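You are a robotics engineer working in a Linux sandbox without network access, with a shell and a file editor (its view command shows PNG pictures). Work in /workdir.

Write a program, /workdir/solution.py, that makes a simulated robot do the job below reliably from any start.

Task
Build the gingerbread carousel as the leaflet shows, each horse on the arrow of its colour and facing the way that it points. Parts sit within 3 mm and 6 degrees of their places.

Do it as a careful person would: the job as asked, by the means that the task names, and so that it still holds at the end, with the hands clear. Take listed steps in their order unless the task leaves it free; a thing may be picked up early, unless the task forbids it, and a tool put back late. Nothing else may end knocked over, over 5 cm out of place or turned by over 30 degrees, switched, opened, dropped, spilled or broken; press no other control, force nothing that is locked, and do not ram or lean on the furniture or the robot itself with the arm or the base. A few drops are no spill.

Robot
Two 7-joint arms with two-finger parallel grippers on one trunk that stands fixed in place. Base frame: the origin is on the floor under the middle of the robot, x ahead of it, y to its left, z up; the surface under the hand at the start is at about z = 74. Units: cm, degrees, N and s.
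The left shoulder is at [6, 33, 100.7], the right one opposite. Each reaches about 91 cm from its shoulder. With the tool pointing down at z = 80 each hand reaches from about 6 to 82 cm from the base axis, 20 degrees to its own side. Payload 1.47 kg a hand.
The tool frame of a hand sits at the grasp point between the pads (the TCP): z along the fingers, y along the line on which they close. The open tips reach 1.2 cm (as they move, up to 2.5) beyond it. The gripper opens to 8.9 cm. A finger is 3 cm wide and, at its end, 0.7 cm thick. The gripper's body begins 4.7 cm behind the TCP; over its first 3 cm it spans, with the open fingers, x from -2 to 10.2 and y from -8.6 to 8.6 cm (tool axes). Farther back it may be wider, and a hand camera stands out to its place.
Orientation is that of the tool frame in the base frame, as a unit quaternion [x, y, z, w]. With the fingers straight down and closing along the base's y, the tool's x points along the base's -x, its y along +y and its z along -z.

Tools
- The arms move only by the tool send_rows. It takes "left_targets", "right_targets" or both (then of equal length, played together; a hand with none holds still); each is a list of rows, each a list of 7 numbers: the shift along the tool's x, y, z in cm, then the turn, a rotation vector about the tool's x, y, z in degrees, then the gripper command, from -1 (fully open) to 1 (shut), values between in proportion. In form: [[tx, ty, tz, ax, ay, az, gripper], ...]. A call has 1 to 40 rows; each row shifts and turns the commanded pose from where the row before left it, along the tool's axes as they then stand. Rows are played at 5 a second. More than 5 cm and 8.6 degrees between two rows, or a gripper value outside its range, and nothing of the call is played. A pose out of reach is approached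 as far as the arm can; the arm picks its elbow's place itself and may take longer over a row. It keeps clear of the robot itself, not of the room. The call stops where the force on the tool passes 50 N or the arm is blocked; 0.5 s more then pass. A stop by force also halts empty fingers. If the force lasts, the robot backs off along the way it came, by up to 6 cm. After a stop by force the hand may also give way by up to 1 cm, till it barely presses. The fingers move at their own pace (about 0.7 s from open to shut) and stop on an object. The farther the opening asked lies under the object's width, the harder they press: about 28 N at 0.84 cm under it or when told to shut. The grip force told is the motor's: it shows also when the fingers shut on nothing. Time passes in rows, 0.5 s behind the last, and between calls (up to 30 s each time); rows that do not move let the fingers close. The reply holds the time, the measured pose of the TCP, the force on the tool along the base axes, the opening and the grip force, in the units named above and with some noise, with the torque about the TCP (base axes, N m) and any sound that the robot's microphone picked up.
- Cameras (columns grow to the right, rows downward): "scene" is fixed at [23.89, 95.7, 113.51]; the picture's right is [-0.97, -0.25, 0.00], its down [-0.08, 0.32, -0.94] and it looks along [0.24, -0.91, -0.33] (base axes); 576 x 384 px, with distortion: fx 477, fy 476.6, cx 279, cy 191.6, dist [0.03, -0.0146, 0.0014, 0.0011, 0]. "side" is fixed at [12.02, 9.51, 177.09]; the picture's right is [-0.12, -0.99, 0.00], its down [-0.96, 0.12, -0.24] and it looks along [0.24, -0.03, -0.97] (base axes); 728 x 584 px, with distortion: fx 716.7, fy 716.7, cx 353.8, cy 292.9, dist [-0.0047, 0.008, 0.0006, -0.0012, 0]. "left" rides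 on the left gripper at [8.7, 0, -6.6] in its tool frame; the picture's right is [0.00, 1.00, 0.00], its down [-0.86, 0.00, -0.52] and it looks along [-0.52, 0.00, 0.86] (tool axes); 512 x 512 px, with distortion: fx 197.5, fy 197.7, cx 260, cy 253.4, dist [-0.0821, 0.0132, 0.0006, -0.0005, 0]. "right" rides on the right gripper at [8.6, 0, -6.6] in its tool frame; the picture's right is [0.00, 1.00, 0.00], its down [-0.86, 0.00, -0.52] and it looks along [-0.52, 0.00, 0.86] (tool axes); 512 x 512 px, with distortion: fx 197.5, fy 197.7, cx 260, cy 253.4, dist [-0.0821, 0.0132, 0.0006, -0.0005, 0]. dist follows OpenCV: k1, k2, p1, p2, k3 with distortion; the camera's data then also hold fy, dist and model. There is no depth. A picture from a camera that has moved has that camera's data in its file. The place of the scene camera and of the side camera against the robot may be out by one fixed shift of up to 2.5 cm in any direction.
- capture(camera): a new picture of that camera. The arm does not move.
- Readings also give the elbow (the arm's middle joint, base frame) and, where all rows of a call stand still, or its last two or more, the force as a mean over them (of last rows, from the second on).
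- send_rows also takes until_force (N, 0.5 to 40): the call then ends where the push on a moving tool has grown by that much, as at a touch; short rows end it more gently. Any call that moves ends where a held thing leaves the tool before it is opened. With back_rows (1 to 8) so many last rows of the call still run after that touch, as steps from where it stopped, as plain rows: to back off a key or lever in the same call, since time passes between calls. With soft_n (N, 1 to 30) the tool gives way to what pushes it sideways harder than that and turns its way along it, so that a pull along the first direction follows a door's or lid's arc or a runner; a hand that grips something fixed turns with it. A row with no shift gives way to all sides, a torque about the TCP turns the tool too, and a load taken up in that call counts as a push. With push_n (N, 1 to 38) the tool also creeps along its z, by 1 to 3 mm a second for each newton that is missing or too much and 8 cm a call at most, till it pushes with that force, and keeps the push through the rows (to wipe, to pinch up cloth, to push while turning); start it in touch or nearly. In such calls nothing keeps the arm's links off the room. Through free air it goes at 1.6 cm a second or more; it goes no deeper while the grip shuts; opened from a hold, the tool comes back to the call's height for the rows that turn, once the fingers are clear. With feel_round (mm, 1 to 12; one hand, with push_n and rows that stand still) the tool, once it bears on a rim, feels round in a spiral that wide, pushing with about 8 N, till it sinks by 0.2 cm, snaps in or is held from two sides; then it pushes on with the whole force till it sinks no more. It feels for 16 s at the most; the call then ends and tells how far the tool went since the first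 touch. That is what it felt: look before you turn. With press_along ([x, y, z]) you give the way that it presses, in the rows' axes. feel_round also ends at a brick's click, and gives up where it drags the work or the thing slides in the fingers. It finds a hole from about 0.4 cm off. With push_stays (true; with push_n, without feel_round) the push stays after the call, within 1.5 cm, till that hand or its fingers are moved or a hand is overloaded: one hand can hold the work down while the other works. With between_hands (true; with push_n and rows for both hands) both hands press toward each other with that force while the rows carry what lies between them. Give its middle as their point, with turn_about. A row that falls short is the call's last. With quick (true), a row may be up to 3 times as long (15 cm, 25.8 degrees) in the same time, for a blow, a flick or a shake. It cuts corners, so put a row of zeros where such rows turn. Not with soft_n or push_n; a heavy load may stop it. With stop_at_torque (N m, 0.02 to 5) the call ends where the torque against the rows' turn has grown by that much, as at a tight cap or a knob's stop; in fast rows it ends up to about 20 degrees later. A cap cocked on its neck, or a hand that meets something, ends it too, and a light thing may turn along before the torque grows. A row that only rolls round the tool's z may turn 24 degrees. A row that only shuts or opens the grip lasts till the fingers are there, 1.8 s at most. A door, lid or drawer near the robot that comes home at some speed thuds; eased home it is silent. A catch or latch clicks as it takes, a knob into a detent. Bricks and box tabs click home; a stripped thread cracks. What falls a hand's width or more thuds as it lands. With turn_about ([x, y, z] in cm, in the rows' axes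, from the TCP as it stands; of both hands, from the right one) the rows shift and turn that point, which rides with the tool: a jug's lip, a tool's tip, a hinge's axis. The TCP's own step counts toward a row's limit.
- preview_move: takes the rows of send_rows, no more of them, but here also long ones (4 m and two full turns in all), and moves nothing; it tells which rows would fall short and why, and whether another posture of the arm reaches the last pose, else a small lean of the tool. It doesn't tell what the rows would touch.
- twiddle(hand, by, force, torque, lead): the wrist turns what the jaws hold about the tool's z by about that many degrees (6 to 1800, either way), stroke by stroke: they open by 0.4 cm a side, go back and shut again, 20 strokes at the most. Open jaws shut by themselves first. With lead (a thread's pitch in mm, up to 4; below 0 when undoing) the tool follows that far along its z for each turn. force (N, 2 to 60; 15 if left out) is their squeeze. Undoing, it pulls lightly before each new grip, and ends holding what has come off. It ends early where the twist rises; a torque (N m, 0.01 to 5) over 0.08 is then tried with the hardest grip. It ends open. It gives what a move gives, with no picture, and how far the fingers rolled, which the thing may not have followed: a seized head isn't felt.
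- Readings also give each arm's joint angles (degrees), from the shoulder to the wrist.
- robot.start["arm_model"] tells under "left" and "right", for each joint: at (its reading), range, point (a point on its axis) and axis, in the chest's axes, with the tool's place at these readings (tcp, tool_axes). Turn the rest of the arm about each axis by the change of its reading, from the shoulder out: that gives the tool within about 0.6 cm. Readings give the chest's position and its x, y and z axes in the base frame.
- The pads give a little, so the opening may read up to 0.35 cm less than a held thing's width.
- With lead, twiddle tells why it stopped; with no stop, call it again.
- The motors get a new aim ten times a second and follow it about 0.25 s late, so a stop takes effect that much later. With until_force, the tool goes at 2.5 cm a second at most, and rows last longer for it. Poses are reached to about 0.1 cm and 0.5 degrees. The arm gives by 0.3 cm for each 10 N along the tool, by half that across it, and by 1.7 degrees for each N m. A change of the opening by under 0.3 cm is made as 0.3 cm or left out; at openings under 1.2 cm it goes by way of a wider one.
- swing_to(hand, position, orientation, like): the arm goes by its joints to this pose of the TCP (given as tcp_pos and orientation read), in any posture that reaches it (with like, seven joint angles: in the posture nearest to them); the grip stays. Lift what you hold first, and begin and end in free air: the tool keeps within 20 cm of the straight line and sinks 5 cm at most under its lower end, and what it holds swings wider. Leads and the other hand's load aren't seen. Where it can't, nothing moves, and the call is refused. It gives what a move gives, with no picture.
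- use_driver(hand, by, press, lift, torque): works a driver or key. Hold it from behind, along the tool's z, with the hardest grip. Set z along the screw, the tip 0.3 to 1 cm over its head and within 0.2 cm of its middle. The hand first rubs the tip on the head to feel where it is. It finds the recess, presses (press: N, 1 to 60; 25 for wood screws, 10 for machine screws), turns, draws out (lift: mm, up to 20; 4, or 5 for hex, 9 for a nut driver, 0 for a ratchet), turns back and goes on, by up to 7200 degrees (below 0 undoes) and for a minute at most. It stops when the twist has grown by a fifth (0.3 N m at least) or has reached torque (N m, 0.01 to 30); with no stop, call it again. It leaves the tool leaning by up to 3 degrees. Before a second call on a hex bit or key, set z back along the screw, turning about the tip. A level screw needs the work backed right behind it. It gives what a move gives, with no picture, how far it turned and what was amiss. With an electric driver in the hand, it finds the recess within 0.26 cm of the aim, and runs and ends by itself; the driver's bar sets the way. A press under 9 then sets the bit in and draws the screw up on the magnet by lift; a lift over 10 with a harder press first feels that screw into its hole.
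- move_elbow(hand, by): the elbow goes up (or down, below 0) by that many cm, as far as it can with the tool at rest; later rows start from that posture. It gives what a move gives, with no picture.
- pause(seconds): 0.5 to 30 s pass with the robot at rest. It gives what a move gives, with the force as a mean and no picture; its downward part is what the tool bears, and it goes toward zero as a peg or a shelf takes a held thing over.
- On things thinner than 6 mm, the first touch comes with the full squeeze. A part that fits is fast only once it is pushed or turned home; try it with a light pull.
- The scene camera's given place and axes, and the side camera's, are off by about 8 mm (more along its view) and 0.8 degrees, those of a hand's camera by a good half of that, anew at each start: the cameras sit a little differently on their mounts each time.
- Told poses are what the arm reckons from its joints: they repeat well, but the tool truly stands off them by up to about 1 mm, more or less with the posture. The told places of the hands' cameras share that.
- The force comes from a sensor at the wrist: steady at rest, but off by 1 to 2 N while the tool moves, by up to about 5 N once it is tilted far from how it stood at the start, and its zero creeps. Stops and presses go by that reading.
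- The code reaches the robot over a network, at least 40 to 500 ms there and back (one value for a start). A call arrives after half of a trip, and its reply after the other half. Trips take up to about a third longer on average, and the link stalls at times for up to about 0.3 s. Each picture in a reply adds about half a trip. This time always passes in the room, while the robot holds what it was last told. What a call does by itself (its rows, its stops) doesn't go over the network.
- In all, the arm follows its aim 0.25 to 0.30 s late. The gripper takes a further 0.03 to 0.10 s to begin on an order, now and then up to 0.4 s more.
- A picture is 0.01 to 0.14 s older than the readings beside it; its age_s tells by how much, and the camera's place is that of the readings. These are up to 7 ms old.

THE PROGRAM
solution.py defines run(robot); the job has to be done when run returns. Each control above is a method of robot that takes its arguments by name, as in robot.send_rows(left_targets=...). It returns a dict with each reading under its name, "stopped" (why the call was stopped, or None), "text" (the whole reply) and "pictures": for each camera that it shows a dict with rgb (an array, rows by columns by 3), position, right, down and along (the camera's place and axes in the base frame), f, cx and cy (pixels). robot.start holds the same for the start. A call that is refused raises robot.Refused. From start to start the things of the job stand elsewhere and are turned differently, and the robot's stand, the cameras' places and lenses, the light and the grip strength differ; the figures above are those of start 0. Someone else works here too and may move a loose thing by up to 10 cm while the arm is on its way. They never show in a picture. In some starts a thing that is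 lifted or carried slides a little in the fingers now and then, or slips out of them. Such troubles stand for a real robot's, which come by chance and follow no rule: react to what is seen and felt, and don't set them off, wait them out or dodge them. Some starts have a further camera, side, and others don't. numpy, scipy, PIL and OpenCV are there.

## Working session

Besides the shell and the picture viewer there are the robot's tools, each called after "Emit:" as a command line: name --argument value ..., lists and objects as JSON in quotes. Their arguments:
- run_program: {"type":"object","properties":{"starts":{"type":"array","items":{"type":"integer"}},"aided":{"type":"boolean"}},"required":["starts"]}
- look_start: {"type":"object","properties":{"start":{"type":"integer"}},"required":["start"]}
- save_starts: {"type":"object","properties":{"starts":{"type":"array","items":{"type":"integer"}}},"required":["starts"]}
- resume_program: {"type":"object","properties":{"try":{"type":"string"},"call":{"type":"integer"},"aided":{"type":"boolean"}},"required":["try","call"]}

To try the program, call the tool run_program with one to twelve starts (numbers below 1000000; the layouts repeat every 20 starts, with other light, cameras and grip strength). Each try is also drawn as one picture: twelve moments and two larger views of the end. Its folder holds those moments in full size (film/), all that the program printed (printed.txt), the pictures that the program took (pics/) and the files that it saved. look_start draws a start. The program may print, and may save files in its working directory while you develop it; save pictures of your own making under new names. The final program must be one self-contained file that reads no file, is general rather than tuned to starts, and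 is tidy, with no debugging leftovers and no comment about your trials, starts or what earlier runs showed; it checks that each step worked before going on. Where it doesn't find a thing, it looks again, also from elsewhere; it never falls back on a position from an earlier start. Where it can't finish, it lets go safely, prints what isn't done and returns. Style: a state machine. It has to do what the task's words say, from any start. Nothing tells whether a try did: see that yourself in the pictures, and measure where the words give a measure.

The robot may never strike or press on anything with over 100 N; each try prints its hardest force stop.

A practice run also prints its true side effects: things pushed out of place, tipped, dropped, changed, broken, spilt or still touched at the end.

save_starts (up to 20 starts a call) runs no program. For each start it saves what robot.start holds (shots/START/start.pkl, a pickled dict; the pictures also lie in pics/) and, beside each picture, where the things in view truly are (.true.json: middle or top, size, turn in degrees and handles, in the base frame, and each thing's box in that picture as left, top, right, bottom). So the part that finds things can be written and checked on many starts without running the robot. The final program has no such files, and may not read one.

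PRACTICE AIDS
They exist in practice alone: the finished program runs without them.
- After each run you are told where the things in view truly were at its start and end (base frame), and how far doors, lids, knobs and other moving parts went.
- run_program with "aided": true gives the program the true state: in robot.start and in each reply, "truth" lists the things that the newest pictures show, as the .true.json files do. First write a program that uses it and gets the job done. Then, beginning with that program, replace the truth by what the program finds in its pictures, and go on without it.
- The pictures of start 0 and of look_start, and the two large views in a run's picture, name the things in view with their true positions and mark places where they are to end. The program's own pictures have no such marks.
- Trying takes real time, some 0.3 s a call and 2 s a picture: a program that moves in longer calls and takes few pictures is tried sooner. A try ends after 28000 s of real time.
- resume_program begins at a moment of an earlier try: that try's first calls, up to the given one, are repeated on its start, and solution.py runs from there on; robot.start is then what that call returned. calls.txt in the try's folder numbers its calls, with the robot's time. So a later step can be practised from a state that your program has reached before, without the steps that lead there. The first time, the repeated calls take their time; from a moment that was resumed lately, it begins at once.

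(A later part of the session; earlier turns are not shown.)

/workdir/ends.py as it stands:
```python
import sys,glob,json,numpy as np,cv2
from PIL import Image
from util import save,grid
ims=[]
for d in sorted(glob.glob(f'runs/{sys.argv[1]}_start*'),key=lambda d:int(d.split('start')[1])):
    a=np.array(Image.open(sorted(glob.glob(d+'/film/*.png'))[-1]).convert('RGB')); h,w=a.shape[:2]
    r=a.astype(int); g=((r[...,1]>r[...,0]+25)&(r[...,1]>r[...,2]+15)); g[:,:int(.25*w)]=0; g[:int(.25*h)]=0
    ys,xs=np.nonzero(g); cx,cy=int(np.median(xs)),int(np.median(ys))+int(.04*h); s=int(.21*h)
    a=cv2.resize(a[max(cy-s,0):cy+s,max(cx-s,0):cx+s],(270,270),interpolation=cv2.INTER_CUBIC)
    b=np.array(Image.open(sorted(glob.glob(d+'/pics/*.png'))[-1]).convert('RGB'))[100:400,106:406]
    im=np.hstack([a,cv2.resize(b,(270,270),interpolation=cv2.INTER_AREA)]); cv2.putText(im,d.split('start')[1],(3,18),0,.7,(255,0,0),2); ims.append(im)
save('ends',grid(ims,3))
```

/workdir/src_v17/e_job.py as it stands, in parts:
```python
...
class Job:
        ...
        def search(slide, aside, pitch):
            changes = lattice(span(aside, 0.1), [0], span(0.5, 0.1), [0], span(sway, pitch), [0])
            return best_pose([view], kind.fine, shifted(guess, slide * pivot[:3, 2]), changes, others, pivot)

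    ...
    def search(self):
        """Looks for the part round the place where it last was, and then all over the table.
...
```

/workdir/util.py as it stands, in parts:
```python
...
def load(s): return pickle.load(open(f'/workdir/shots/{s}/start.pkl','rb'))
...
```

Emit:
run_program --starts '[129,130,131,132,133,134,135,136,137,138,139,140]'

```text
start 129: the program ran to its end; ended at 1072 s after 471 calls; force stops 0; side effects: none; picture: runs/049_start129/film.png
truly, at the start (base frame, cm): gingerbread base middle [41.8, 1.8, 76.9], turned -90.0 degrees; pink gingerbread horse middle [44.9, -31.4, 79.0], turned -180.0 degrees; blue gingerbread horse middle [44.9, -15.8, 79.0], turned 0.0 degrees; green gingerbread horse middle [44.9, -36.6, 79.0], turned 0.0 degrees; yellow gingerbread horse middle [44.9, -21.0, 79.0], turned -180.0 degrees; purple gingerbread horse middle [44.9, -26.2, 79.0], turned 0.0 degrees; wafer column middle [27.3, 18.2, 80.8], turned -90.0 degrees; candy stick middle [30.4, -19.8, 82.6], turned -90.0 degrees; gumdrop middle [25.1, 12.1, 76.5], turned -90.0 degrees; candy stick middle [30.4, -24.4, 82.6], turned -90.0 degrees; gumdrop middle [25.1, 6.9, 76.5], turned -90.0 degrees; candy stick middle [30.4, -29.0, 82.6], turned -90.0 degrees; gumdrop middle [25.1, 1.7, 76.5], turned -90.0 degrees; candy stick middle [30.4, -33.6, 82.6], turned -90.0 degrees; gumdrop middle [25.2, -3.5, 76.5], turned -90.0 degrees; candy stick middle [30.4, -38.2, 82.6], turned -90.0 degrees
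truly, at the end (base frame, cm): gingerbread base middle [41.8, 1.8, 76.9], turned -90.0 degrees; pink gingerbread horse middle [35.5, 1.8, 79.8], turned -90.0 degrees; blue gingerbread horse middle [39.9, -4.3, 79.8], turned -18.0 degrees; green gingerbread horse middle [47.0, -1.9, 79.8], turned 54.0 degrees; yellow gingerbread horse middle [47.0, 5.5, 79.8], turned 126.0 degrees; purple gingerbread horse middle [39.9, 7.8, 79.8], turned -162.0 degrees; wafer column middle [41.9, 1.8, 82.2], turned -104.0 degrees; candy stick middle [44.2, 9.2, 82.6], turned -90.0 degrees; gumdrop middle [44.3, -5.7, 88.3], turned -62.0 degrees; candy stick middle [35.5, 6.4, 82.6], turned -75.0 degrees; gumdrop middle [35.5, 6.3, 88.3], turned -30.0 degrees; candy stick middle [49.6, 1.8, 82.6], turned -90.0 degrees; gumdrop middle [49.6, 1.9, 88.3], turned 60.0 degrees; candy stick middle [35.5, -2.8, 82.6], turned 0.0 degrees; gumdrop middle [44.2, 9.2, 88.3], turned -46.0 degrees; candy stick middle [44.3, -5.6, 82.6], turned -44.0 degrees
The carousel is built.

start 130: the program ran to its end; ended at 955 s after 462 calls; force stops 0; side effects: none; picture: runs/049_start130/film.png
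truly, at the start (base frame, cm): gingerbread base middle [47.3, 4.0, 76.9], turned -90.0 degrees; pink gingerbread horse middle [50.6, -29.2, 79.0], turned -180.0 degrees; blue gingerbread horse middle [50.4, -13.6, 79.0], turned 0.0 degrees; green gingerbread horse middle [50.6, -34.4, 79.0], turned 0.0 degrees; yellow gingerbread horse middle [50.5, -18.8, 79.0], turned -180.0 degrees; purple gingerbread horse middle [50.5, -24.0, 79.0], turned 0.0 degrees; wafer column middle [32.7, 20.4, 80.8], turned -90.0 degrees; candy stick middle [36.0, -17.7, 82.6], turned -90.0 degrees; gumdrop middle [30.5, 14.3, 76.5], turned -90.0 degrees; candy stick middle [36.0, -22.3, 82.6], turned -90.0 degrees; gumdrop middle [30.6, 9.1, 76.5], turned -90.0 degrees; candy stick middle [36.0, -26.9, 82.6], turned -90.0 degrees; gumdrop middle [30.6, 3.9, 76.5], turned -90.0 degrees; candy stick middle [36.1, -31.5, 82.6], turned -90.0 degrees; gumdrop middle [30.6, -1.3, 76.5], turned -90.0 degrees; candy stick middle [36.1, -36.1, 82.6], turned -90.0 degrees
truly, at the end (base frame, cm): gingerbread base middle [47.3, 4.0, 76.9], turned -90.0 degrees; pink gingerbread horse middle [40.9, 3.9, 79.8], turned -90.0 degrees; blue gingerbread horse middle [45.4, -2.1, 79.8], turned -17.0 degrees; green gingerbread horse middle [52.5, 0.3, 79.8], turned 55.0 degrees; yellow gingerbread horse middle [52.4, 7.8, 79.8], turned 126.0 degrees; purple gingerbread horse middle [45.3, 10.1, 79.8], turned -162.0 degrees; wafer column middle [47.3, 4.0, 82.2], turned -89.0 degrees; candy stick middle [49.7, 11.4, 82.6], turned -59.0 degrees; gumdrop middle [49.8, -3.4, 88.3], turned -61.0 degrees; candy stick middle [41.0, 8.5, 82.6], turned -90.0 degrees; gumdrop middle [41.0, 8.5, 88.3],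 turned -14.0 degrees; candy stick middle [55.1, 4.0, 82.6], turned -105.0 degrees; gumdrop middle [55.1, 4.0, 88.3], turned -150.0 degrees; candy stick middle [41.0, -0.7, 82.6], turned -90.0 degrees; gumdrop middle [49.6, 11.5, 88.3], turned -47.0 degrees; candy stick middle [49.8, -3.4, 82.6], turned -59.0 degrees
The carousel is built.

start 131: the program ran to its end; ended at 1129 s after 526 calls; force stops 0; side effects: none; picture: runs/049_start131/film.png
truly, at the start (base frame, cm): gingerbread base middle [42.8, 14.6, 76.9], turned -90.0 degrees; pink gingerbread horse middle [45.6, -18.6, 79.0], turned 180.0 degrees; blue gingerbread horse middle [45.7, -3.0, 79.0], turned 0.0 degrees; green gingerbread horse middle [45.5, -23.8, 79.0], turned 0.0 degrees; yellow gingerbread horse middle [45.7, -8.2, 79.0], turned 180.0 degrees; purple gingerbread horse middle [45.6, -13.4, 79.0], turned 0.0 degrees; wafer column middle [28.4, 31.2, 80.8], turned -90.0 degrees; candy stick middle [31.2, -6.9, 82.6], turned -90.0 degrees; gumdrop middle [26.2, 25.1, 76.5], turned -90.0 degrees; candy stick middle [31.1, -11.5, 82.6], turned -90.0 degrees; gumdrop middle [26.1, 19.9, 76.5], turned -90.0 degrees; candy stick middle [31.1, -16.1, 82.6], turned -90.0 degrees; gumdrop middle [26.1, 14.7, 76.5], turned -90.0 degrees; candy stick middle [31.1, -20.7, 82.6], turned -90.0 degrees; gumdrop middle [26.1, 9.5, 76.5], turned -90.0 degrees; candy stick middle [31.0, -25.3, 82.6], turned -90.0 degrees
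truly, at the end (base frame, cm): gingerbread base middle [42.8, 14.6, 76.9], turned -90.0 degrees; pink gingerbread horse middle [36.4, 14.7, 79.8], turned -90.0 degrees; blue gingerbread horse middle [40.8, 8.5, 79.8], turned -18.0 degrees; green gingerbread horse middle [47.9, 10.8, 79.8], turned 54.0 degrees; yellow gingerbread horse middle [48.1, 18.3, 79.8], turned 126.0 degrees; purple gingerbread horse middle [40.9, 20.7, 79.8], turned -162.0 degrees; wafer column middle [42.8, 14.6, 82.2], turned -120.0 degrees; candy stick middle [45.3, 22.0, 82.6], turned -45.0 degrees; gumdrop middle [45.2, 7.2, 88.3], turned -137.0 degrees; candy stick middle [36.5, 19.2, 82.6], turned -61.0 degrees; gumdrop middle [45.3, 22.1, 88.3], turned 2.0 degrees; candy stick middle [50.6, 14.6, 82.6], turned -61.0 degrees; gumdrop middle [50.7, 14.6, 88.3], turned 75.0 degrees; candy stick middle [36.5, 10.0, 82.6], turned -76.0 degrees; gumdrop middle [36.5, 19.2, 88.3], turned -46.0 degrees; candy stick middle [45.2, 7.2, 82.6], turned -60.0 degrees
The roof has left the fingers.
The carousel is built.

start 132: the program ran to its end; ended at 1042 s after 456 calls; force stops 0; side effects: none; picture: runs/049_start132/film.png
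truly, at the start (base frame, cm): gingerbread base middle [43.4, 7.9, 76.9], turned -90.0 degrees; pink gingerbread horse middle [46.5, -25.3, 79.0], turned -180.0 degrees; blue gingerbread horse middle [46.5, -9.7, 79.0], turned 0.0 degrees; green gingerbread horse middle [46.5, -30.5, 79.0], turned 0.0 degrees; yellow gingerbread horse middle [46.5, -14.9, 79.0], turned -180.0 degrees; purple gingerbread horse middle [46.5, -20.1, 79.0], turned 0.0 degrees; wafer column middle [28.9, 24.4, 80.8], turned -90.0 degrees; candy stick middle [32.0, -13.7, 82.6], turned -90.0 degrees; gumdrop middle [26.7, 18.3, 76.5], turned -90.0 degrees; candy stick middle [32.0, -18.3, 82.6], turned -90.0 degrees; gumdrop middle [26.7, 13.1, 76.5], turned -90.0 degrees; candy stick middle [32.0, -22.9, 82.6], turned -90.0 degrees; gumdrop middle [26.7, 7.9, 76.5], turned -90.0 degrees; candy stick middle [32.0, -27.5, 82.6], turned -90.0 degrees; gumdrop middle [26.7, 2.7, 76.5], turned -90.0 degrees; candy stick middle [32.0, -32.1, 82.6], turned -90.0 degrees
truly, at the end (base frame, cm): gingerbread base middle [43.4, 7.9, 76.9], turned -90.0 degrees; pink gingerbread horse middle [37.0, 8.0, 79.8], turned -90.0 degrees; blue gingerbread horse middle [41.5, 1.8, 79.8], turned -18.0 degrees; green gingerbread horse middle [48.6, 4.2, 79.8], turned 54.0 degrees; yellow gingerbread horse middle [48.6, 11.7, 79.8], turned 126.0 degrees; purple gingerbread horse middle [41.5, 14.0, 79.8], turned -162.0 degrees; wafer column middle [43.5, 7.9, 82.2], turned -105.0 degrees; candy stick middle [45.8, 15.4, 82.6], turned -60.0 degrees; gumdrop middle [45.9, 0.5, 88.3], turned -62.0 degrees; candy stick middle [37.1, 12.5, 82.6], turned -60.0 degrees; gumdrop middle [37.2, 12.5, 88.3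], turned -14.0 degrees; candy stick middle [51.2, 8.0, 82.6], turned -90.0 degrees; gumdrop middle [51.3, 7.9, 88.3], turned 60.0 degrees; candy stick middle [37.2, 3.3, 82.6], turned -90.0 degrees; gumdrop middle [45.8, 15.4, 88.3], turned -47.0 degrees; candy stick middle [45.9, 0.5, 82.6], turned -45.0 degrees
The carousel is built.

start 133: the program ran to its end; ended at 1023 s after 428 calls; force stops 0; side effects: ginger cone broken; picture: runs/049_start133/film.png
truly, at the start (base frame, cm): gingerbread base middle [43.1, 11.7, 76.9], turned -90.0 degrees; pink gingerbread horse middle [46.4, -21.5, 79.0], turned -180.0 degrees; blue gingerbread horse middle [46.3, -5.9, 79.0], turned 0.0 degrees; green gingerbread horse middle [46.4, -26.7, 79.0], turned 0.0 degrees; yellow gingerbread horse middle [46.3, -11.1, 79.0], turned -180.0 degrees; purple gingerbread horse middle [46.3, -16.3, 79.0], turned 0.0 degrees; wafer column middle [28.5, 28.1, 80.8], turned -90.0 degrees; candy stick middle [31.8, -10.0, 82.6], turned -90.0 degrees; gumdrop middle [26.4, 22.0, 76.5], turned -90.0 degrees; candy stick middle [31.8, -14.6, 82.6], turned -90.0 degrees; gumdrop middle [26.4, 16.8, 76.5], turned -90.0 degrees; candy stick middle [31.9, -19.2, 82.6], turned -90.0 degrees; gumdrop middle [26.4, 11.6, 76.5], turned -90.0 degrees; candy stick middle [31.9, -23.8, 82.6], turned -90.0 degrees; gumdrop middle [26.5, 6.4, 76.5], turned -90.0 degrees; candy stick middle [31.9, -28.4, 82.6], turned -90.0 degrees
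truly, at the end (base frame, cm): gingerbread base middle [43.1, 11.7, 76.9], turned -90.0 degrees; pink gingerbread horse middle [36.7, 11.7, 79.8], turned -89.0 degrees; blue gingerbread horse middle [41.2, 5.6, 79.8], turned -17.0 degrees; green gingerbread horse middle [48.3, 8.0, 79.8], turned 55.0 degrees; yellow gingerbread horse middle [48.3, 15.5, 79.8], turned 126.0 degrees; purple gingerbread horse middle [41.1, 17.8, 79.8], turned -161.0 degrees; wafer column middle [43.2, 11.7, 82.2], turned -105.0 degrees; candy stick middle [45.5, 19.1, 82.6], turned -44.0 degrees; gumdrop middle [45.6, 4.2, 88.3], turned -117.0 degrees; candy stick middle [36.8, 16.3, 82.6], turned -59.0 degrees; gumdrop middle [45.5, 19.2, 88.3], turned 3.0 degrees; candy stick middle [50.9, 11.8, 82.6], turned -60.0 degrees; gumdrop middle [51.0, 11.8, 88.3], turned 61.0 degrees; candy stick middle [36.9, 7.1, 82.6], turned -75.0 degrees; gumdrop middle [36.7, 16.3, 88.3], turned -45.0 degrees; candy stick middle [45.6, 4.3, 82.6], turned -60.0 degrees
Stopped: something broke
Not done: cone, star

start 134: the program ran to its end; ended at 1042 s after 459 calls; force stops 0; side effects: none; picture: runs/049_start134/film.png
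truly, at the start (base frame, cm): gingerbread base middle [42.8, 7.7, 76.9], turned -90.0 degrees; pink gingerbread horse middle [45.6, -25.5, 79.0], turned 180.0 degrees; blue gingerbread horse middle [45.7, -9.9, 79.0], turned 0.0 degrees; green gingerbread horse middle [45.6, -30.7, 79.0], turned 0.0 degrees; yellow gingerbread horse middle [45.7, -15.1, 79.0], turned 180.0 degrees; purple gingerbread horse middle [45.7, -20.3, 79.0], turned 0.0 degrees; wafer column middle [28.3, 24.3, 80.8], turned -90.0 degrees; candy stick middle [31.2, -13.8, 82.6], turned -90.0 degrees; gumdrop middle [26.1, 18.2, 76.5], turned -90.0 degrees; candy stick middle [31.2, -18.4, 82.6], turned -90.0 degrees; gumdrop middle [26.1, 13.0, 76.5], turned -90.0 degrees; candy stick middle [31.2, -23.0, 82.6], turned -90.0 degrees; gumdrop middle [26.1, 7.8, 76.5], turned -90.0 degrees; candy stick middle [31.1, -27.6, 82.6], turned -90.0 degrees; gumdrop middle [26.1, 2.6, 76.5], turned -90.0 degrees; candy stick middle [31.1, -32.2, 82.6], turned -90.0 degrees
truly, at the end (base frame, cm): gingerbread base middle [42.8, 7.7, 76.9], turned -90.0 degrees; pink gingerbread horse middle [36.4, 7.8, 79.8], turned -91.0 degrees; blue gingerbread horse middle [40.8, 1.7, 79.8], turned -17.0 degrees; green gingerbread horse middle [48.0, 3.9, 79.8], turned 54.0 degrees; yellow gingerbread horse middle [48.0, 11.5, 79.8], turned 127.0 degrees; purple gingerbread horse middle [40.8, 13.8, 79.8], turned -162.0 degrees; wafer column middle [42.8, 7.7, 82.2], turned -105.0 degrees; candy stick middle [45.2, 15.1, 82.6], turned -60.0 degrees; gumdrop middle [36.3, 3.1, 88.3], turned -61.0 degrees; candy stick middle [36.5, 12.4, 82.6], turned -67.0 degrees; gumdrop middle [45.1, 15.1, 88.3],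 turned -30.0 degrees; candy stick middle [50.6, 7.7, 82.6], turned -89.0 degrees; gumdrop middle [50.6, 7.7, 88.3], turned 60.0 degrees; candy stick middle [36.4, 3.2, 82.6], turned -90.0 degrees; gumdrop middle [36.5, 12.3, 88.3], turned -46.0 degrees; candy stick middle [45.2, 0.3, 82.6], turned -60.0 degrees
The carousel is built.

start 135: the program ran to its end; ended at 1076 s after 458 calls; force stops 0; side effects: none; picture: runs/049_start135/film.png
truly, at the start (base frame, cm): gingerbread base middle [43.1, 13.9, 76.9], turned -89.0 degrees; pink gingerbread horse middle [46.7, -19.3, 79.0], turned -179.0 degrees; blue gingerbread horse middle [46.4, -3.7, 79.0], turned 1.0 degrees; green gingerbread horse middle [46.8, -24.5, 79.0], turned 1.0 degrees; yellow gingerbread horse middle [46.5, -8.9, 79.0], turned -179.0 degrees; purple gingerbread horse middle [46.6, -14.1, 79.0], turned 1.0 degrees; wafer column middle [28.3, 30.1, 80.8], turned -89.0 degrees; candy stick middle [32.0, -7.9, 82.6], turned -89.0 degrees; gumdrop middle [26.2, 24.0, 76.5], turned -89.0 degrees; candy stick middle [32.1, -12.5, 82.6], turned -89.0 degrees; gumdrop middle [26.3, 18.8, 76.5], turned -89.0 degrees; candy stick middle [32.2, -17.1, 82.6], turned -89.0 degrees; gumdrop middle [26.4, 13.6, 76.5], turned -89.0 degrees; candy stick middle [32.3, -21.7, 82.6], turned -89.0 degrees; gumdrop middle [26.5, 8.4, 76.5], turned -89.0 degrees; candy stick middle [32.4, -26.3, 82.6], turned -89.0 degrees
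truly, at the end (base frame, cm): gingerbread base middle [43.1, 13.9, 76.9], turned -89.0 degrees; pink gingerbread horse middle [36.7, 13.8, 79.8], turned -89.0 degrees; blue gingerbread horse middle [41.2, 7.8, 79.8], turned -17.0 degrees; green gingerbread horse middle [48.3, 10.2, 79.8], turned 55.0 degrees; yellow gingerbread horse middle [48.2, 17.8, 79.8], turned 127.0 degrees; purple gingerbread horse middle [41.1, 19.9, 79.8], turned -161.0 degrees; wafer column middle [43.1, 13.9, 82.2], turned -104.0 degrees; candy stick middle [45.4, 21.3, 82.6], turned -43.0 degrees; gumdrop middle [45.7, 6.5, 88.3], turned -136.0 degrees; candy stick middle [36.7, 18.3, 82.6], turned -59.0 degrees; gumdrop middle [36.8, 18.3, 88.3], turned -13.0 degrees; candy stick middle [50.9, 14.0, 82.6], turned -59.0 degrees; gumdrop middle [51.0, 14.0, 88.3], turned 61.0 degrees; candy stick middle [36.9, 9.2, 82.6], turned -74.0 degrees; gumdrop middle [45.4, 21.3, 88.3], turned -30.0 degrees; candy stick middle [45.7, 6.5, 82.6], turned -60.0 degrees
The carousel is built.

start 136: the program ran to its end; ended at 1065 s after 461 calls; force stops 0; side effects: none; picture: runs/049_start136/film.png
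truly, at the start (base frame, cm): gingerbread base middle [42.7, 6.1, 76.9], turned -89.0 degrees; pink gingerbread horse middle [46.1, -27.1, 79.0], turned -179.0 degrees; blue gingerbread horse middle [45.9, -11.5, 79.0], turned 1.0 degrees; green gingerbread horse middle [46.2, -32.3, 79.0], turned 1.0 degrees; yellow gingerbread horse middle [46.0, -16.7, 79.0], turned -179.0 degrees; purple gingerbread horse middle [46.0, -21.9, 79.0], turned 1.0 degrees; wafer column middle [28.0, 22.4, 80.8], turned -89.0 degrees; candy stick middle [31.5, -15.7, 82.6], turned -89.0 degrees; gumdrop middle [25.9, 16.3, 76.5], turned -89.0 degrees; candy stick middle [31.5, -20.3, 82.6], turned -89.0 degrees; gumdrop middle [25.9, 11.1, 76.5], turned -89.0 degrees; candy stick middle [31.6, -24.9, 82.6], turned -89.0 degrees; gumdrop middle [26.0, 5.9, 76.5], turned -89.0 degrees; candy stick middle [31.6, -29.5, 82.6], turned -89.0 degrees; gumdrop middle [26.1, 0.7, 76.5], turned -89.0 degrees; candy stick middle [31.7, -34.1, 82.6], turned -89.0 degrees
truly, at the end (base frame, cm): gingerbread base middle [42.7, 6.1, 76.9], turned -89.0 degrees; pink gingerbread horse middle [36.3, 6.0, 79.8], turned -89.0 degrees; blue gingerbread horse middle [40.8, 0.0, 79.8], turned -17.0 degrees; green gingerbread horse middle [48.0, 2.4, 79.8], turned 54.0 degrees; yellow gingerbread horse middle [47.8, 9.9, 79.8], turned 126.0 degrees; purple gingerbread horse middle [40.7, 12.1, 79.8], turned -161.0 degrees; wafer column middle [42.8, 6.1, 82.2], turned -105.0 degrees; candy stick middle [45.0, 13.5, 82.6], turned -59.0 degrees; gumdrop middle [45.3, -1.3, 88.3], turned -61.0 degrees; candy stick middle [36.3, 10.6, 82.6], turned -75.0 degrees; gumdrop middle [36.3, 10.5, 88.3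], turned -12.0 degrees; candy stick middle [50.5, 6.2, 82.6], turned -89.0 degrees; gumdrop middle [50.6, 6.2, 88.3], turned 61.0 degrees; candy stick middle [36.4, 1.4, 82.6], turned -90.0 degrees; gumdrop middle [45.1, 13.5, 88.3], turned -46.0 degrees; candy stick middle [45.2, -1.3, 82.6], turned -45.0 degrees
The carousel is built.

start 137: the program ran to its end; ended at 1066 s after 453 calls; force stops 0; side effects: none; picture: runs/049_start137/film.png
truly, at the start (base frame, cm): gingerbread base middle [43.5, 3.7, 76.9], turned -90.0 degrees; pink gingerbread horse middle [46.7, -29.4, 79.0], turned -180.0 degrees; blue gingerbread horse middle [46.6, -13.8, 79.0], turned 0.0 degrees; green gingerbread horse middle [46.7, -34.6, 79.0], turned 0.0 degrees; yellow gingerbread horse middle [46.6, -19.0, 79.0], turned -180.0 degrees; purple gingerbread horse middle [46.6, -24.2, 79.0], turned 0.0 degrees; wafer column middle [28.9, 20.2, 80.8], turned -90.0 degrees; candy stick middle [32.1, -17.9, 82.6], turned -90.0 degrees; gumdrop middle [26.7, 14.0, 76.5], turned -90.0 degrees; candy stick middle [32.1, -22.5, 82.6], turned -90.0 degrees; gumdrop middle [26.7, 8.8, 76.5], turned -90.0 degrees; candy stick middle [32.2, -27.1, 82.6], turned -90.0 degrees; gumdrop middle [26.8, 3.6, 76.5], turned -90.0 degrees; candy stick middle [32.2, -31.7, 82.6], turned -90.0 degrees; gumdrop middle [26.8, -1.6, 76.5], turned -90.0 degrees; candy stick middle [32.2, -36.3, 82.6], turned -90.0 degrees
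truly, at the end (base frame, cm): gingerbread base middle [43.5, 3.7, 76.9], turned -90.0 degrees; pink gingerbread horse middle [37.1, 3.7, 79.8], turned -90.0 degrees; blue gingerbread horse middle [41.6, -2.3, 79.8], turned -18.0 degrees; green gingerbread horse middle [48.6, 0.0, 79.8], turned 54.0 degrees; yellow gingerbread horse middle [48.7, 7.5, 79.8], turned 126.0 degrees; purple gingerbread horse middle [41.5, 9.8, 79.8], turned -161.0 degrees; wafer column middle [43.5, 3.7, 82.2], turned -103.0 degrees; candy stick middle [45.9, 11.2, 82.6], turned -59.0 degrees; gumdrop middle [46.0, -3.7, 88.3], turned -64.0 degrees; candy stick middle [37.1, 8.3, 82.6], turned -75.0 degrees; gumdrop middle [37.1, 8.3, 88.3], turned -27.0 degrees; candy stick middle [51.3, 3.8, 82.6], turned -90.0 degrees; gumdrop middle [51.4, 3.8, 88.3], turned 60.0 degrees; candy stick middle [37.2, -0.9, 82.6], turned -90.0 degrees; gumdrop middle [46.0, 11.2, 88.3], turned -59.0 degrees; candy stick middle [45.9, -3.7, 82.6], turned -44.0 degrees
The carousel is built.

start 138: the program ran to its end; ended at 1155 s after 494 calls; force stops 0; side effects: none; picture: runs/049_start138/film.png
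truly, at the start (base frame, cm): gingerbread base middle [43.2, 12.4, 76.9], turned -91.0 degrees; pink gingerbread horse middle [45.9, -20.9, 79.0], turned 179.0 degrees; blue gingerbread horse middle [46.1, -5.3, 79.0], turned -1.0 degrees; green gingerbread horse middle [45.9, -26.1, 79.0], turned -1.0 degrees; yellow gingerbread horse middle [46.0, -10.5, 79.0], turned 179.0 degrees; purple gingerbread horse middle [46.0, -15.7, 79.0], turned -1.0 degrees; wafer column middle [28.9, 29.0, 80.8], turned -91.0 degrees; candy stick middle [31.5, -9.1, 82.6], turned -91.0 degrees; gumdrop middle [26.6, 22.9, 76.5], turned -91.0 degrees; candy stick middle [31.5, -13.7, 82.6], turned -91.0 degrees; gumdrop middle [26.6, 17.7, 76.5], turned -91.0 degrees; candy stick middle [31.4, -18.3, 82.6], turned -91.0 degrees; gumdrop middle [26.5, 12.5, 76.5], turned -91.0 degrees; candy stick middle [31.4, -22.9, 82.6], turned -91.0 degrees; gumdrop middle [26.5, 7.3, 76.5], turned -91.0 degrees; candy stick middle [31.4, -27.5, 82.6], turned -91.0 degrees
truly, at the end (base frame, cm): gingerbread base middle [43.2, 12.4, 76.9], turned -91.0 degrees; pink gingerbread horse middle [36.8, 12.4, 79.8], turned -91.0 degrees; blue gingerbread horse middle [41.2, 6.3, 79.8], turned -18.0 degrees; green gingerbread horse middle [48.4, 8.5, 79.8], turned 53.0 degrees; yellow gingerbread horse middle [48.4, 16.1, 79.8], turned 126.0 degrees; purple gingerbread horse middle [41.3, 18.5, 79.8], turned -162.0 degrees; wafer column middle [43.3, 12.3, 82.2], turned -106.0 degrees; candy stick middle [45.7, 19.8, 82.6], turned -46.0 degrees; gumdrop middle [45.6, 4.9, 88.3], turned -138.0 degrees; candy stick middle [37.0, 17.0, 82.6], turned -61.0 degrees; gumdrop middle [36.9, 17.0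, 88.3], turned -14.0 degrees; candy stick middle [51.0, 12.3, 82.6], turned -60.0 degrees; gumdrop middle [51.0, 12.3, 88.3], turned 59.0 degrees; candy stick middle [36.9, 7.8, 82.6], turned -76.0 degrees; gumdrop middle [45.7, 19.8, 88.3], turned -32.0 degrees; candy stick middle [45.5, 4.9, 82.6], turned -61.0 degrees
The roof has left the fingers.
The carousel is built.

start 139: the program ran to its end; ended at 1177 s after 493 calls; force stops 0; side effects: none; picture: runs/049_start139/film.png
truly, at the start (base frame, cm): gingerbread base middle [43.4, -7.1, 76.9], turned -90.0 degrees; pink gingerbread horse middle [46.3, -40.3, 79.0], turned 180.0 degrees; blue gingerbread horse middle [46.3, -24.7, 79.0], turned 0.0 degrees; green gingerbread horse middle [46.3, -45.5, 79.0], turned 0.0 degrees; yellow gingerbread horse middle [46.3, -29.9, 79.0], turned 180.0 degrees; purple gingerbread horse middle [46.3, -35.1, 79.0], turned 0.0 degrees; wafer column middle [28.9, 9.5, 80.8], turned -90.0 degrees; candy stick middle [31.8, -28.6, 82.6], turned -90.0 degrees; gumdrop middle [26.7, 3.4, 76.5], turned -90.0 degrees; candy stick middle [31.8, -33.2, 82.6], turned -90.0 degrees; gumdrop middle [26.7, -1.8, 76.5], turned -90.0 degrees; candy stick middle [31.8, -37.8, 82.6], turned -90.0 degrees; gumdrop middle [26.7, -7.0, 76.5], turned -90.0 degrees; candy stick middle [31.8, -42.4, 82.6], turned -90.0 degrees; gumdrop middle [26.6, -12.2, 76.5], turned -90.0 degrees; candy stick middle [31.8, -47.0, 82.6], turned -90.0 degrees
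truly, at the end (base frame, cm): gingerbread base middle [43.4, -7.1, 76.9], turned -90.0 degrees; pink gingerbread horse middle [36.9, -7.0, 79.8], turned -91.0 degrees; blue gingerbread horse middle [41.4, -13.2, 79.8], turned -18.0 degrees; green gingerbread horse middle [48.5, -10.9, 79.8], turned 54.0 degrees; yellow gingerbread horse middle [48.5, -3.3, 79.8], turned 126.0 degrees; purple gingerbread horse middle [41.4, -1.0, 79.8], turned -162.0 degrees; wafer column middle [43.3, -7.1, 82.2], turned -120.0 degrees; candy stick middle [45.8, 0.4, 82.6], turned -91.0 degrees; gumdrop middle [45.7, -14.5, 88.3], turned -121.0 degrees; candy stick middle [37.1, -2.5, 82.6], turned -90.0 degrees; gumdrop middle [37.1, -2.5, 88.3], turned -118.0 degrees; candy stick middle [51.2, -7.1, 82.6], turned -42.0 degrees; gumdrop middle [51.2, -7.1, 88.3], turned 120.0 degrees; candy stick middle [37.0, -11.6, 82.6], turned -15.0 degrees; gumdrop middle [45.8, 0.4, 88.3], turned -152.0 degrees; candy stick middle [45.8, -14.5, 82.6], turned -30.0 degrees
The stick has left the fingers.
The carousel is built.

start 140: the program ran to its end; ended at 939 s after 460 calls; force stops 0; side effects: none; picture: runs/049_start140/film.png
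truly, at the start (base frame, cm): gingerbread base middle [48.2, 13.0, 76.9], turned -90.0 degrees; pink gingerbread horse middle [51.2, -20.2, 79.0], turned -180.0 degrees; blue gingerbread horse middle [51.2, -4.6, 79.0], turned 0.0 degrees; green gingerbread horse middle [51.2, -25.4, 79.0], turned 0.0 degrees; yellow gingerbread horse middle [51.2, -9.8, 79.0], turned -180.0 degrees; purple gingerbread horse middle [51.2, -15.0, 79.0], turned 0.0 degrees; wafer column middle [33.7, 29.5, 80.8], turned -90.0 degrees; candy stick middle [36.7, -8.6, 82.6], turned -90.0 degrees; gumdrop middle [31.5, 23.4, 76.5], turned -90.0 degrees; candy stick middle [36.7, -13.2, 82.6], turned -90.0 degrees; gumdrop middle [31.5, 18.2, 76.5], turned -90.0 degrees; candy stick middle [36.7, -17.8, 82.6], turned -90.0 degrees; gumdrop middle [31.5, 13.0, 76.5], turned -90.0 degrees; candy stick middle [36.7, -22.4, 82.6], turned -90.0 degrees; gumdrop middle [31.5, 7.8, 76.5], turned -90.0 degrees; candy stick middle [36.7, -27.0, 82.6], turned -90.0 degrees
truly, at the end (base frame, cm): gingerbread base middle [48.2, 13.0, 76.9], turned -90.0 degrees; pink gingerbread horse middle [41.8, 13.0, 79.8], turned -90.0 degrees; blue gingerbread horse middle [46.2, 7.0, 79.8], turned -18.0 degrees; green gingerbread horse middle [53.3, 9.2, 79.8], turned 54.0 degrees; yellow gingerbread horse middle [53.4, 16.8, 79.8], turned 126.0 degrees; purple gingerbread horse middle [46.2, 19.1, 79.8], turned -162.0 degrees; wafer column middle [48.2, 13.0, 82.2], turned -106.0 degrees; candy stick middle [50.6, 20.4, 82.6], turned -45.0 degrees; gumdrop middle [50.7, 5.5, 88.3], turned -137.0 degrees; candy stick middle [41.9, 17.6, 82.6], turned -60.0 degrees; gumdrop middle [41.8, 17.6, 88.3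], turned -14.0 degrees; candy stick middle [56.0, 13.0, 82.6], turned -45.0 degrees; gumdrop middle [55.9, 13.0, 88.3], turned 75.0 degrees; candy stick middle [41.9, 8.4, 82.6], turned -90.0 degrees; gumdrop middle [50.6, 20.5, 88.3], turned -32.0 degrees; candy stick middle [50.6, 5.6, 82.6], turned -60.0 degrees
The carousel is built.
```

```bash
cd /workdir; python ends.py 049; tail -32 runs/049_start133/calls.txt | tr '\n' ';'; ls runs/049_start133/pics | tail -12; cat runs/049_start133/printed.txt; cat runs/049_start133/pics/$(ls runs/049_start133/pics | grep json | tail -1) | head -c 700
```

```text
397 957.1 s send_rows;398 958.6 s send_rows;399 960.1 s send_rows;400 961.8 s send_rows;401 967.9 s send_rows;402 969.2 s send_rows;403 969.5 s capture;404 973.6 s send_rows;405 975.1 s send_rows;406 976.4 s send_rows;407 977.6 s send_rows;408 979.0 s send_rows;409 982.9 s send_rows;410 983.2 s capture;411 986.8 s send_rows;412 988.0 s send_rows;413 989.7 s send_rows;414 990.1 s capture;415 993.4 s send_rows;416 995.9 s swing_to;417 998.7 s swing_to;418 999.1 s capture;419 1001.1 s send_rows;420 1005.6 s send_rows;421 1006.0 s capture;422 1010.8 s send_rows;423 1012.1 s send_rows;424 1013.8 s send_rows;425 1015.5 s send_rows;426 1017.5 s send_rows;427 1020.0 s send_rows;428 1022.8 s swing_to;445_right.json
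445_right.png
454_right.json
454_right.png
461_right.json
461_right.png
466_right.json
466_right.png
470_left.json
470_left.png
473_left.json
473_left.png
Stopped: something broke
Not done: cone, star
{"position": [35.65, 39.87, 91.09], "right": [0.2641, -0.9645, 0.0002], "down": [-0.8258, -0.226, 0.5168], "along": [-0.4984, -0.1367, -0.8562], "f": 197.5, "cx": 260.0, "cy": 253.4, "fy": 197.7, "dist": [-0.0821, 0.0132, 0.0006, -0.0005, 0], "model": "radial", "age_s": 0.034}
```

View /workdir/v/ends.png

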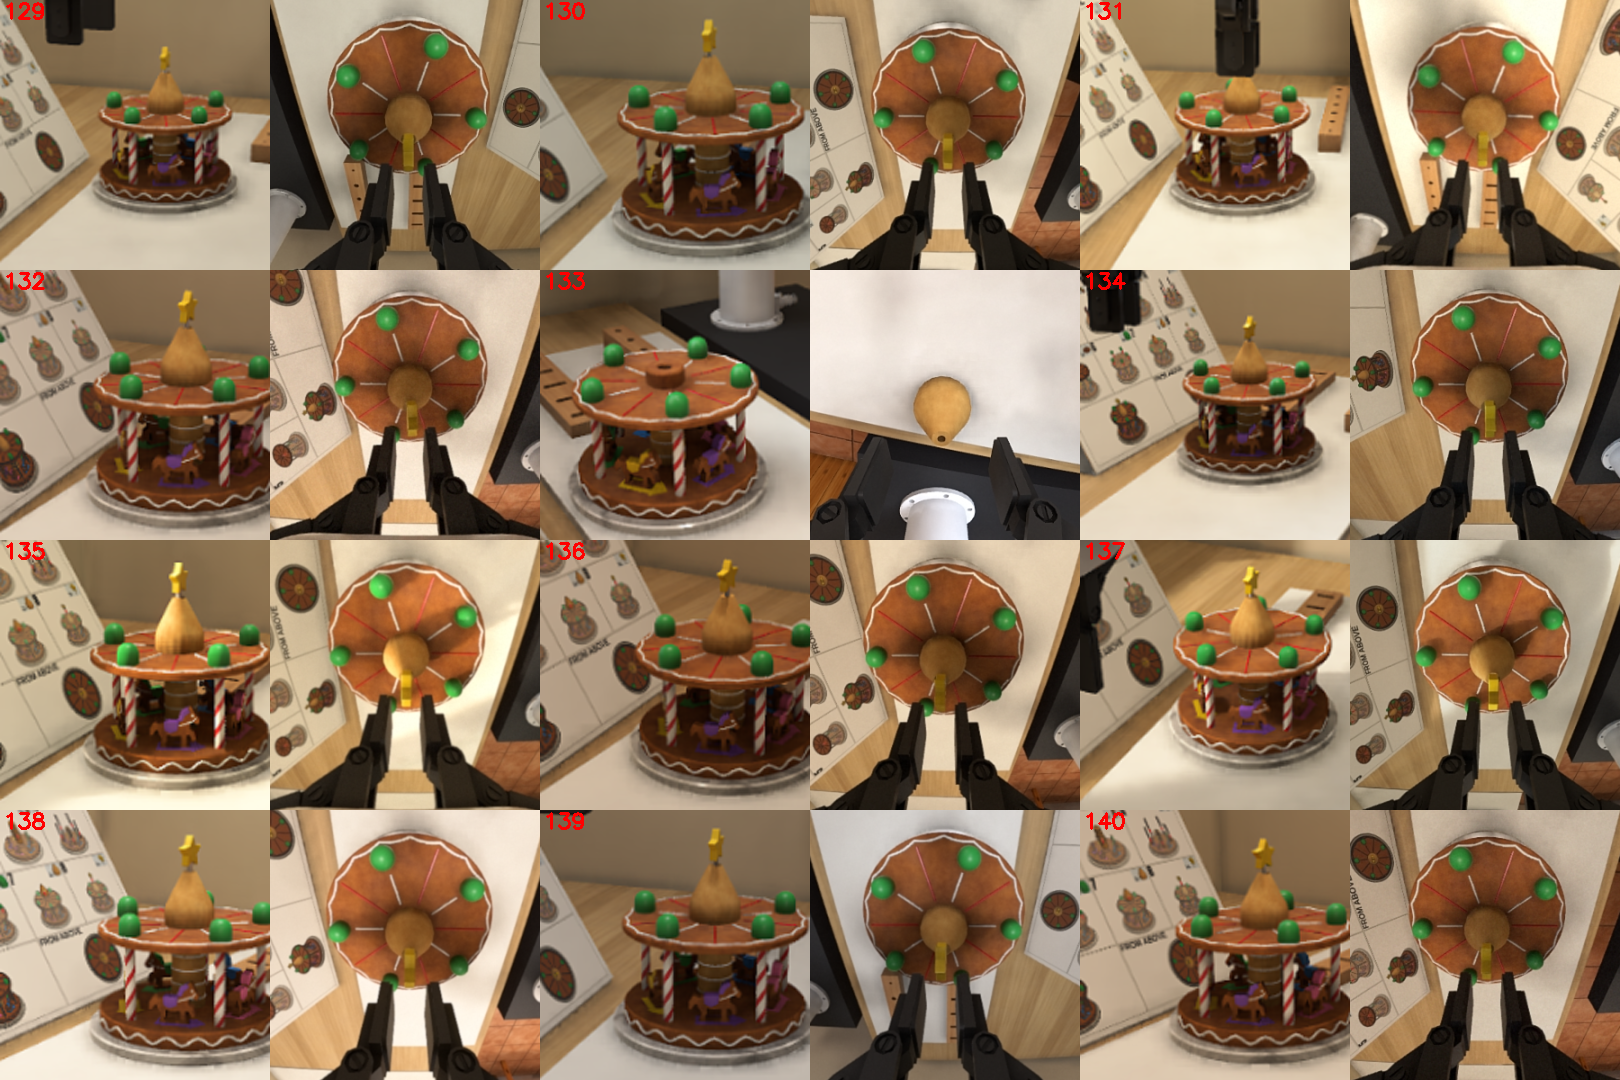

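```bash
cd /workdir; python - <<'E'
import glob,re
for kind in ('cone','column'):
  print(kind)
  for f in sorted(glob.glob('runs/0[34]*_start*/trace.txt')):
    t=open(f).read().split('\n')
    for i,l in enumerate(t):
        if l.startswith(f'== take {kind} ->'):
            j=i-1; seq=[]
            while t[j].startswith('#'):
                m=re.search(r'o([\d.]+) g([\d.]+)',t[j]); 
                if 'until_force' not in t[j]: seq.append(m.group(1)+'/'+m.group(2)+('!' if 'left the tool' in t[j] else ''))
                j-=1
            if f.split('/')[1][:3] in('036','047','048','032'): print(f.split('/')[1][9:],' '.join(seq[::-1]))
E
```

```text
cone
30 5.24/0.1 5.2/0.8 5.2/2.1
31 5.28/0.0 5.17/0.1 5.08/0.1 5.0/0.8 5.0/0.2 5.0/2.5
32 5.25/0.1 5.22/0.7 5.22/1.9 5.22/0.3 5.22/1.9 5.22/2.9
33 5.24/0.0 5.16/0.2 5.08/0.0 5.0/1.1 5.0/0.0 5.0/2.0
33 5.24/0.1 5.12/0.0 5.04/0.0 4.96/0.2 4.96/2.9
34 5.28/0.1 5.19/2.8
35 5.24/0.1 5.15/0.0 5.04/0.1 5.04/2.5
36 5.24/0.0 5.2/0.5 5.2/2.2
37 5.25/0.0 5.17/0.0 5.04/0.0 5.0/1.4 5.0/0.1 5.0/2.7
38 5.24/0.1 5.08/0.1 5.0/0.6 5.0/1.9 5.0/1.9 5.0/2.2
39 5.25/0.1 5.22/0.5 5.22/2.6
40 5.24/0.1 5.13/0.0 5.03/0.3 5.0/1.4 5.0/1.8 5.0/0.0 5.0/1.6 5.0/2.1
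41 5.28/0.1 5.16/0.1 5.08/0.1 5.0/0.9 5.0/0.0 5.0/2.4
66 5.25/0.1 5.19/0.7 5.19/2.7
67 5.23/0.0 5.21/1.0 5.21/2.4
68 5.27/0.1 5.15/0.1 5.08/0.1 4.99/0.9 4.99/0.5 4.99/2.2
69 5.24/0.0 5.17/0.1 5.04/0.0 5.0/1.1 5.0/0.3 5.0/2.1
70 5.27/0.0 5.2/0.2 5.2/1.9 5.2/2.7
71 5.24/0.1 5.15/0.1 5.05/0.1 4.99/1.6 4.99/0.8 4.99/0.6 4.99/1.5 4.99/2.4
72 5.23/0.0 5.21/0.9 5.21/2.1
73 5.25/0.0 5.15/0.2 5.06/0.1 4.99/1.4 4.99/0.0 4.99/2.2
74 5.28/0.1 5.21/0.2 5.21/1.3 5.21/2.0
75 5.24/0.1 5.17/0.2 5.04/0.0 5.04/1.3 5.04/2.9
76 5.24/0.0 5.2/0.5 5.2/2.3
77 5.19/0.1 5.13/0.1 4.99/0.0 4.99/1.9 4.99/2.2
108 5.24/0.1 5.17/0.0 5.03/0.0 5.03/1.4 5.03/2.0
109 5.24/0.1 5.16/0.1 5.08/0.1 5.0/1.2 5.0/0.0 5.0/2.0
110 5.25/0.0 5.2/0.7 5.2/0.5 5.2/1.5 5.2/2.2
111 5.28/0.1 5.16/0.0 5.08/0.0 5.0/0.5 5.0/2.9
112 5.28/0.0 5.21/0.6 5.21/2.5
113 5.25/0.1 5.12/0.1 5.05/0.1 5.0/2.6
114 5.24/0.0 5.19/0.8 5.19/2.2
115 5.25/0.1 5.15/0.0 5.04/0.0 5.04/2.2
117 5.24/0.1 5.17/0.1 5.05/0.0 5.02/1.3 5.02/0.0 5.02/2.2
118 5.29/0.1 5.15/0.1 5.08/0.0 5.0/0.5 5.0/2.0
102 5.24/0.1 5.17/0.1 5.17/2.7
116 5.28/0.1 5.21/0.9 5.21/2.1
119 5.24/0.1 5.21/1.1 5.21/2.2
120 5.24/0.1 5.17/0.0 5.04/0.0 5.04/1.7 5.04/3.1
121 5.24/0.1 5.17/0.0 5.03/0.1 5.0/0.3 5.0/2.8
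122 5.24/0.2 5.16/0.0 5.04/0.0 5.04/2.3
123 5.25/0.2 5.14/0.3 5.14/1.9 5.14/2.5
124 5.24/0.0 5.19/1.9 5.19/2.6
125 5.25/0.1 5.15/0.0 5.04/0.4 4.99/1.1 4.99/2.8
126 5.24/0.1 5.21/0.7 5.21/2.2
127 5.24/0.0 5.2/0.4 5.2/2.2
128 5.24/0.0 5.15/0.2 5.04/0.1 5.04/2.8
column
30 3.61/0.0 3.56/2.2
31 3.64/0.1 3.6/0.5 3.6/2.1
32 3.63/0.1 3.55/0.0 3.55/2.4
33 3.64/0.0 3.56/0.7 3.56/2.0
34 3.63/0.1 3.56/0.1 3.56/2.4
35 3.64/0.2 3.56/0.7 3.56/2.0
36 3.6/0.4 3.56/1.0 3.56/0.6 3.56/2.2
37 3.59/0.1 3.57/2.1
38 3.64/0.0 3.56/0.7 3.56/0.0 3.56/0.0 3.56/1.7 3.56/0.2 3.56/1.3 3.56/0.0 3.56/1.5
39 3.63/0.1 3.55/0.8 3.55/2.4
40 3.64/0.1 3.6/1.0 3.6/1.8 3.6/2.0
41 3.64/0.1 3.56/0.5 3.56/2.5
66 3.65/0.2 3.57/0.2 3.57/1.9 3.57/0.5 3.57/2.6
67 3.6/0.0 3.55/1.3 3.55/0.5 3.55/2.3
68 3.6/0.2 3.56/1.6 3.56/0.3 3.56/2.5
69 3.6/0.6 3.56/1.0 3.56/0.5 3.56/2.5
70 3.6/0.0 3.57/1.2 3.57/0.4 3.57/2.0
71 3.63/0.0 3.6/0.7 3.6/1.8 3.6/1.9 3.6/2.4
72 3.65/0.1 3.55/2.1
73 3.65/0.0 3.55/0.8 3.55/2.0
74 3.64/0.2 3.57/0.0 3.57/1.3 3.57/0.1 3.57/1.7 3.57/0.2 3.57/1.2 3.57/0.3 3.57/1.7
75 3.64/0.0 3.56/0.9 3.56/2.5
76 3.6/0.1 3.56/1.6 3.56/0.2 3.56/2.0
77 3.6/0.1 3.57/1.6 3.57/0.6 3.57/1.8 3.57/2.6
108 3.6/0.1 3.57/1.8 3.57/0.3 3.57/2.3
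109 3.65/0.0 3.56/0.2 3.56/2.6
110 3.59/0.0 3.56/1.1 3.56/0.5 3.56/1.8 3.56/2.1
111 3.64/0.1 3.6/0.6 3.6/2.4
112 3.65/0.0 3.55/0.1 3.55/2.4
113 3.65/0.0 3.55/0.1 3.55/2.2
114 3.61/0.0 3.56/1.8 3.56/0.6 3.56/2.2
115 3.65/0.1 3.6/1.3 3.6/1.8 3.6/2.3
116 3.6/0.0 3.55/1.5 3.55/0.0 3.55/2.0
117 3.61/0.0 3.57/1.4 3.57/0.1 3.57/2.7
118 3.64/0.1 3.56/1.3 3.56/0.2 3.56/1.7 3.56/1.9 3.56/2.5
102 3.64/0.1 3.55/0.3 3.55/1.7 3.55/1.9 3.55/2.1
116 3.6/0.0 3.55/0.9 3.55/0.2 3.55/1.5 3.55/2.2
119 3.63/0.0 3.56/0.5 3.56/2.5
120 3.64/0.0 3.6/0.7 3.6/2.5
121 3.64/0.0 3.57/0.5 3.57/2.3
122 3.64/0.1 3.6/0.7 3.6/2.2
123 3.63/0.4 3.59/1.5 3.59/1.8 3.59/2.4
124 3.6/0.4 3.56/1.3 3.56/2.2
125 3.65/0.1 3.55/0.0 3.55/2.2
126 3.63/0.1 3.56/0.1 3.56/1.8 3.56/2.1
127 3.6/0.2 3.57/1.0 3.57/0.7 3.57/0.3 3.57/2.2
128 3.61/0.1 3.56/1.9 3.56/0.1 3.56/2.6
```

```bash
cd /workdir; grep -l "has left the fingers" runs/*/printed.txt | while read f; do echo $f $(grep "has left" $f | sed 's/The //; s/ has left the fingers.//' | tr '\n' ','); done | grep -v '03[3457]_\|04[0134]_'; python - <<'E'
import glob,json,numpy as np
for r in ('049_start131','049_start138'):
    C=[l.split() for l in open(f'runs/{r}/calls.txt') if l[0].isdigit()]
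    P=sorted(glob.glob(f'runs/{r}/pics/*.json'))
    caps=[c for c in C if c[-1]=='capture']
    P=P[len(P)-len(caps):]
    for c,p in zip(caps,P):
        if 265<int(c[0])<345: print(r[-3:],c[0],c[1],p.split('/')[-1],json.load(open(p))['position'])
E
```

```text
runs/036_start69/printed.txt stick,
runs/038_start85/printed.txt yellow horse,yellow horse,
runs/042_start88/printed.txt stick,
runs/042_start92/printed.txt roof,
runs/047_start108/printed.txt stick,
runs/049_start131/printed.txt roof,
runs/049_start138/printed.txt roof,
runs/049_start139/printed.txt stick,
131 266 552.6 305_right.json [40.77, 17.57, 99.04]
131 269 557.6 308_right.json [35.25, -23.95, 102.63]
131 271 559.5 310_right.json [39.44, -22.9, 98.64]
131 277 576.9 317_right.json [51.14, 13.37, 97.57]
131 283 587.6 323_right.json [51.13, 13.39, 94.45]
131 287 595.5 327_right.json [51.08, 13.29, 99.28]
131 291 601.8 331_left.json [45.2, 44.72, 102.58]
131 294 609.5 335_left.json [52.14, 44.7, 88.0]
131 297 613.4 338_left.json [45.16, 44.77, 102.59]
131 299 617.4 340_left.json [41.45, 36.42, 102.61]
131 302 624.9 343_left.json [48.44, 36.3, 87.99]
131 314 644.5 356_left.json [48.45, 36.32, 97.1]
131 319 658.5 361_left.json [35.8, 28.63, 102.57]
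131 321 661.8 363_left.json [47.89, 37.42, 102.58]
131 323 665.2 365_left.json [34.16, 43.54, 102.55]
131 326 705.9 369_left.json [36.19, 28.49, 90.32]
131 330 716.9 373_left.json [48.41, 37.21, 90.26]
131 334 727.9 377_left.json [34.74, 43.39, 90.27]
131 337 763.1 381_left.json [41.46, 36.32, 102.58]
131 340 770.8 384_left.json [48.42, 36.09, 88.01]
138 271 614.2 313_right.json [51.59, 10.96, 97.67]
138 275 623.8 317_right.json [51.6, 11.07, 94.39]
138 279 631.8 321_right.json [51.61, 11.07, 99.05]
138 283 639.0 325_left.json [45.78, 42.36, 102.43]
138 286 647.2 329_left.json [52.78, 42.35, 87.87]
138 292 660.3 335_left.json [52.83, 42.33, 90.74]
138 297 675.6 340_left.json [41.5, 34.03, 102.41]
138 299 679.2 342_left.json [52.32, 44.49, 102.41]
138 301 682.9 345_left.json [37.96, 48.55, 102.46]
138 304 722.2 349_left.json [41.59, 33.96, 90.47]
138 308 733.7 353_left.json [52.44, 44.31, 90.43]
138 312 745.2 357_left.json [37.98, 48.51, 90.42]
138 315 780.9 361_left.json [47.0, 36.45, 102.48]
138 318 788.8 364_left.json [53.99, 36.29, 87.94]
138 326 809.9 372_left.json [39.91, 12.31, 103.71]
138 331 825.3 378_left.json [51.95, 12.35, 97.55]
138 335 835.9 382_left.json [51.92, 12.36, 99.54]
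138 338 842.6 385_left.json [24.92, 12.53, 102.9]
138 341 850.5 388_left.json [17.99, 12.5, 87.84]
```

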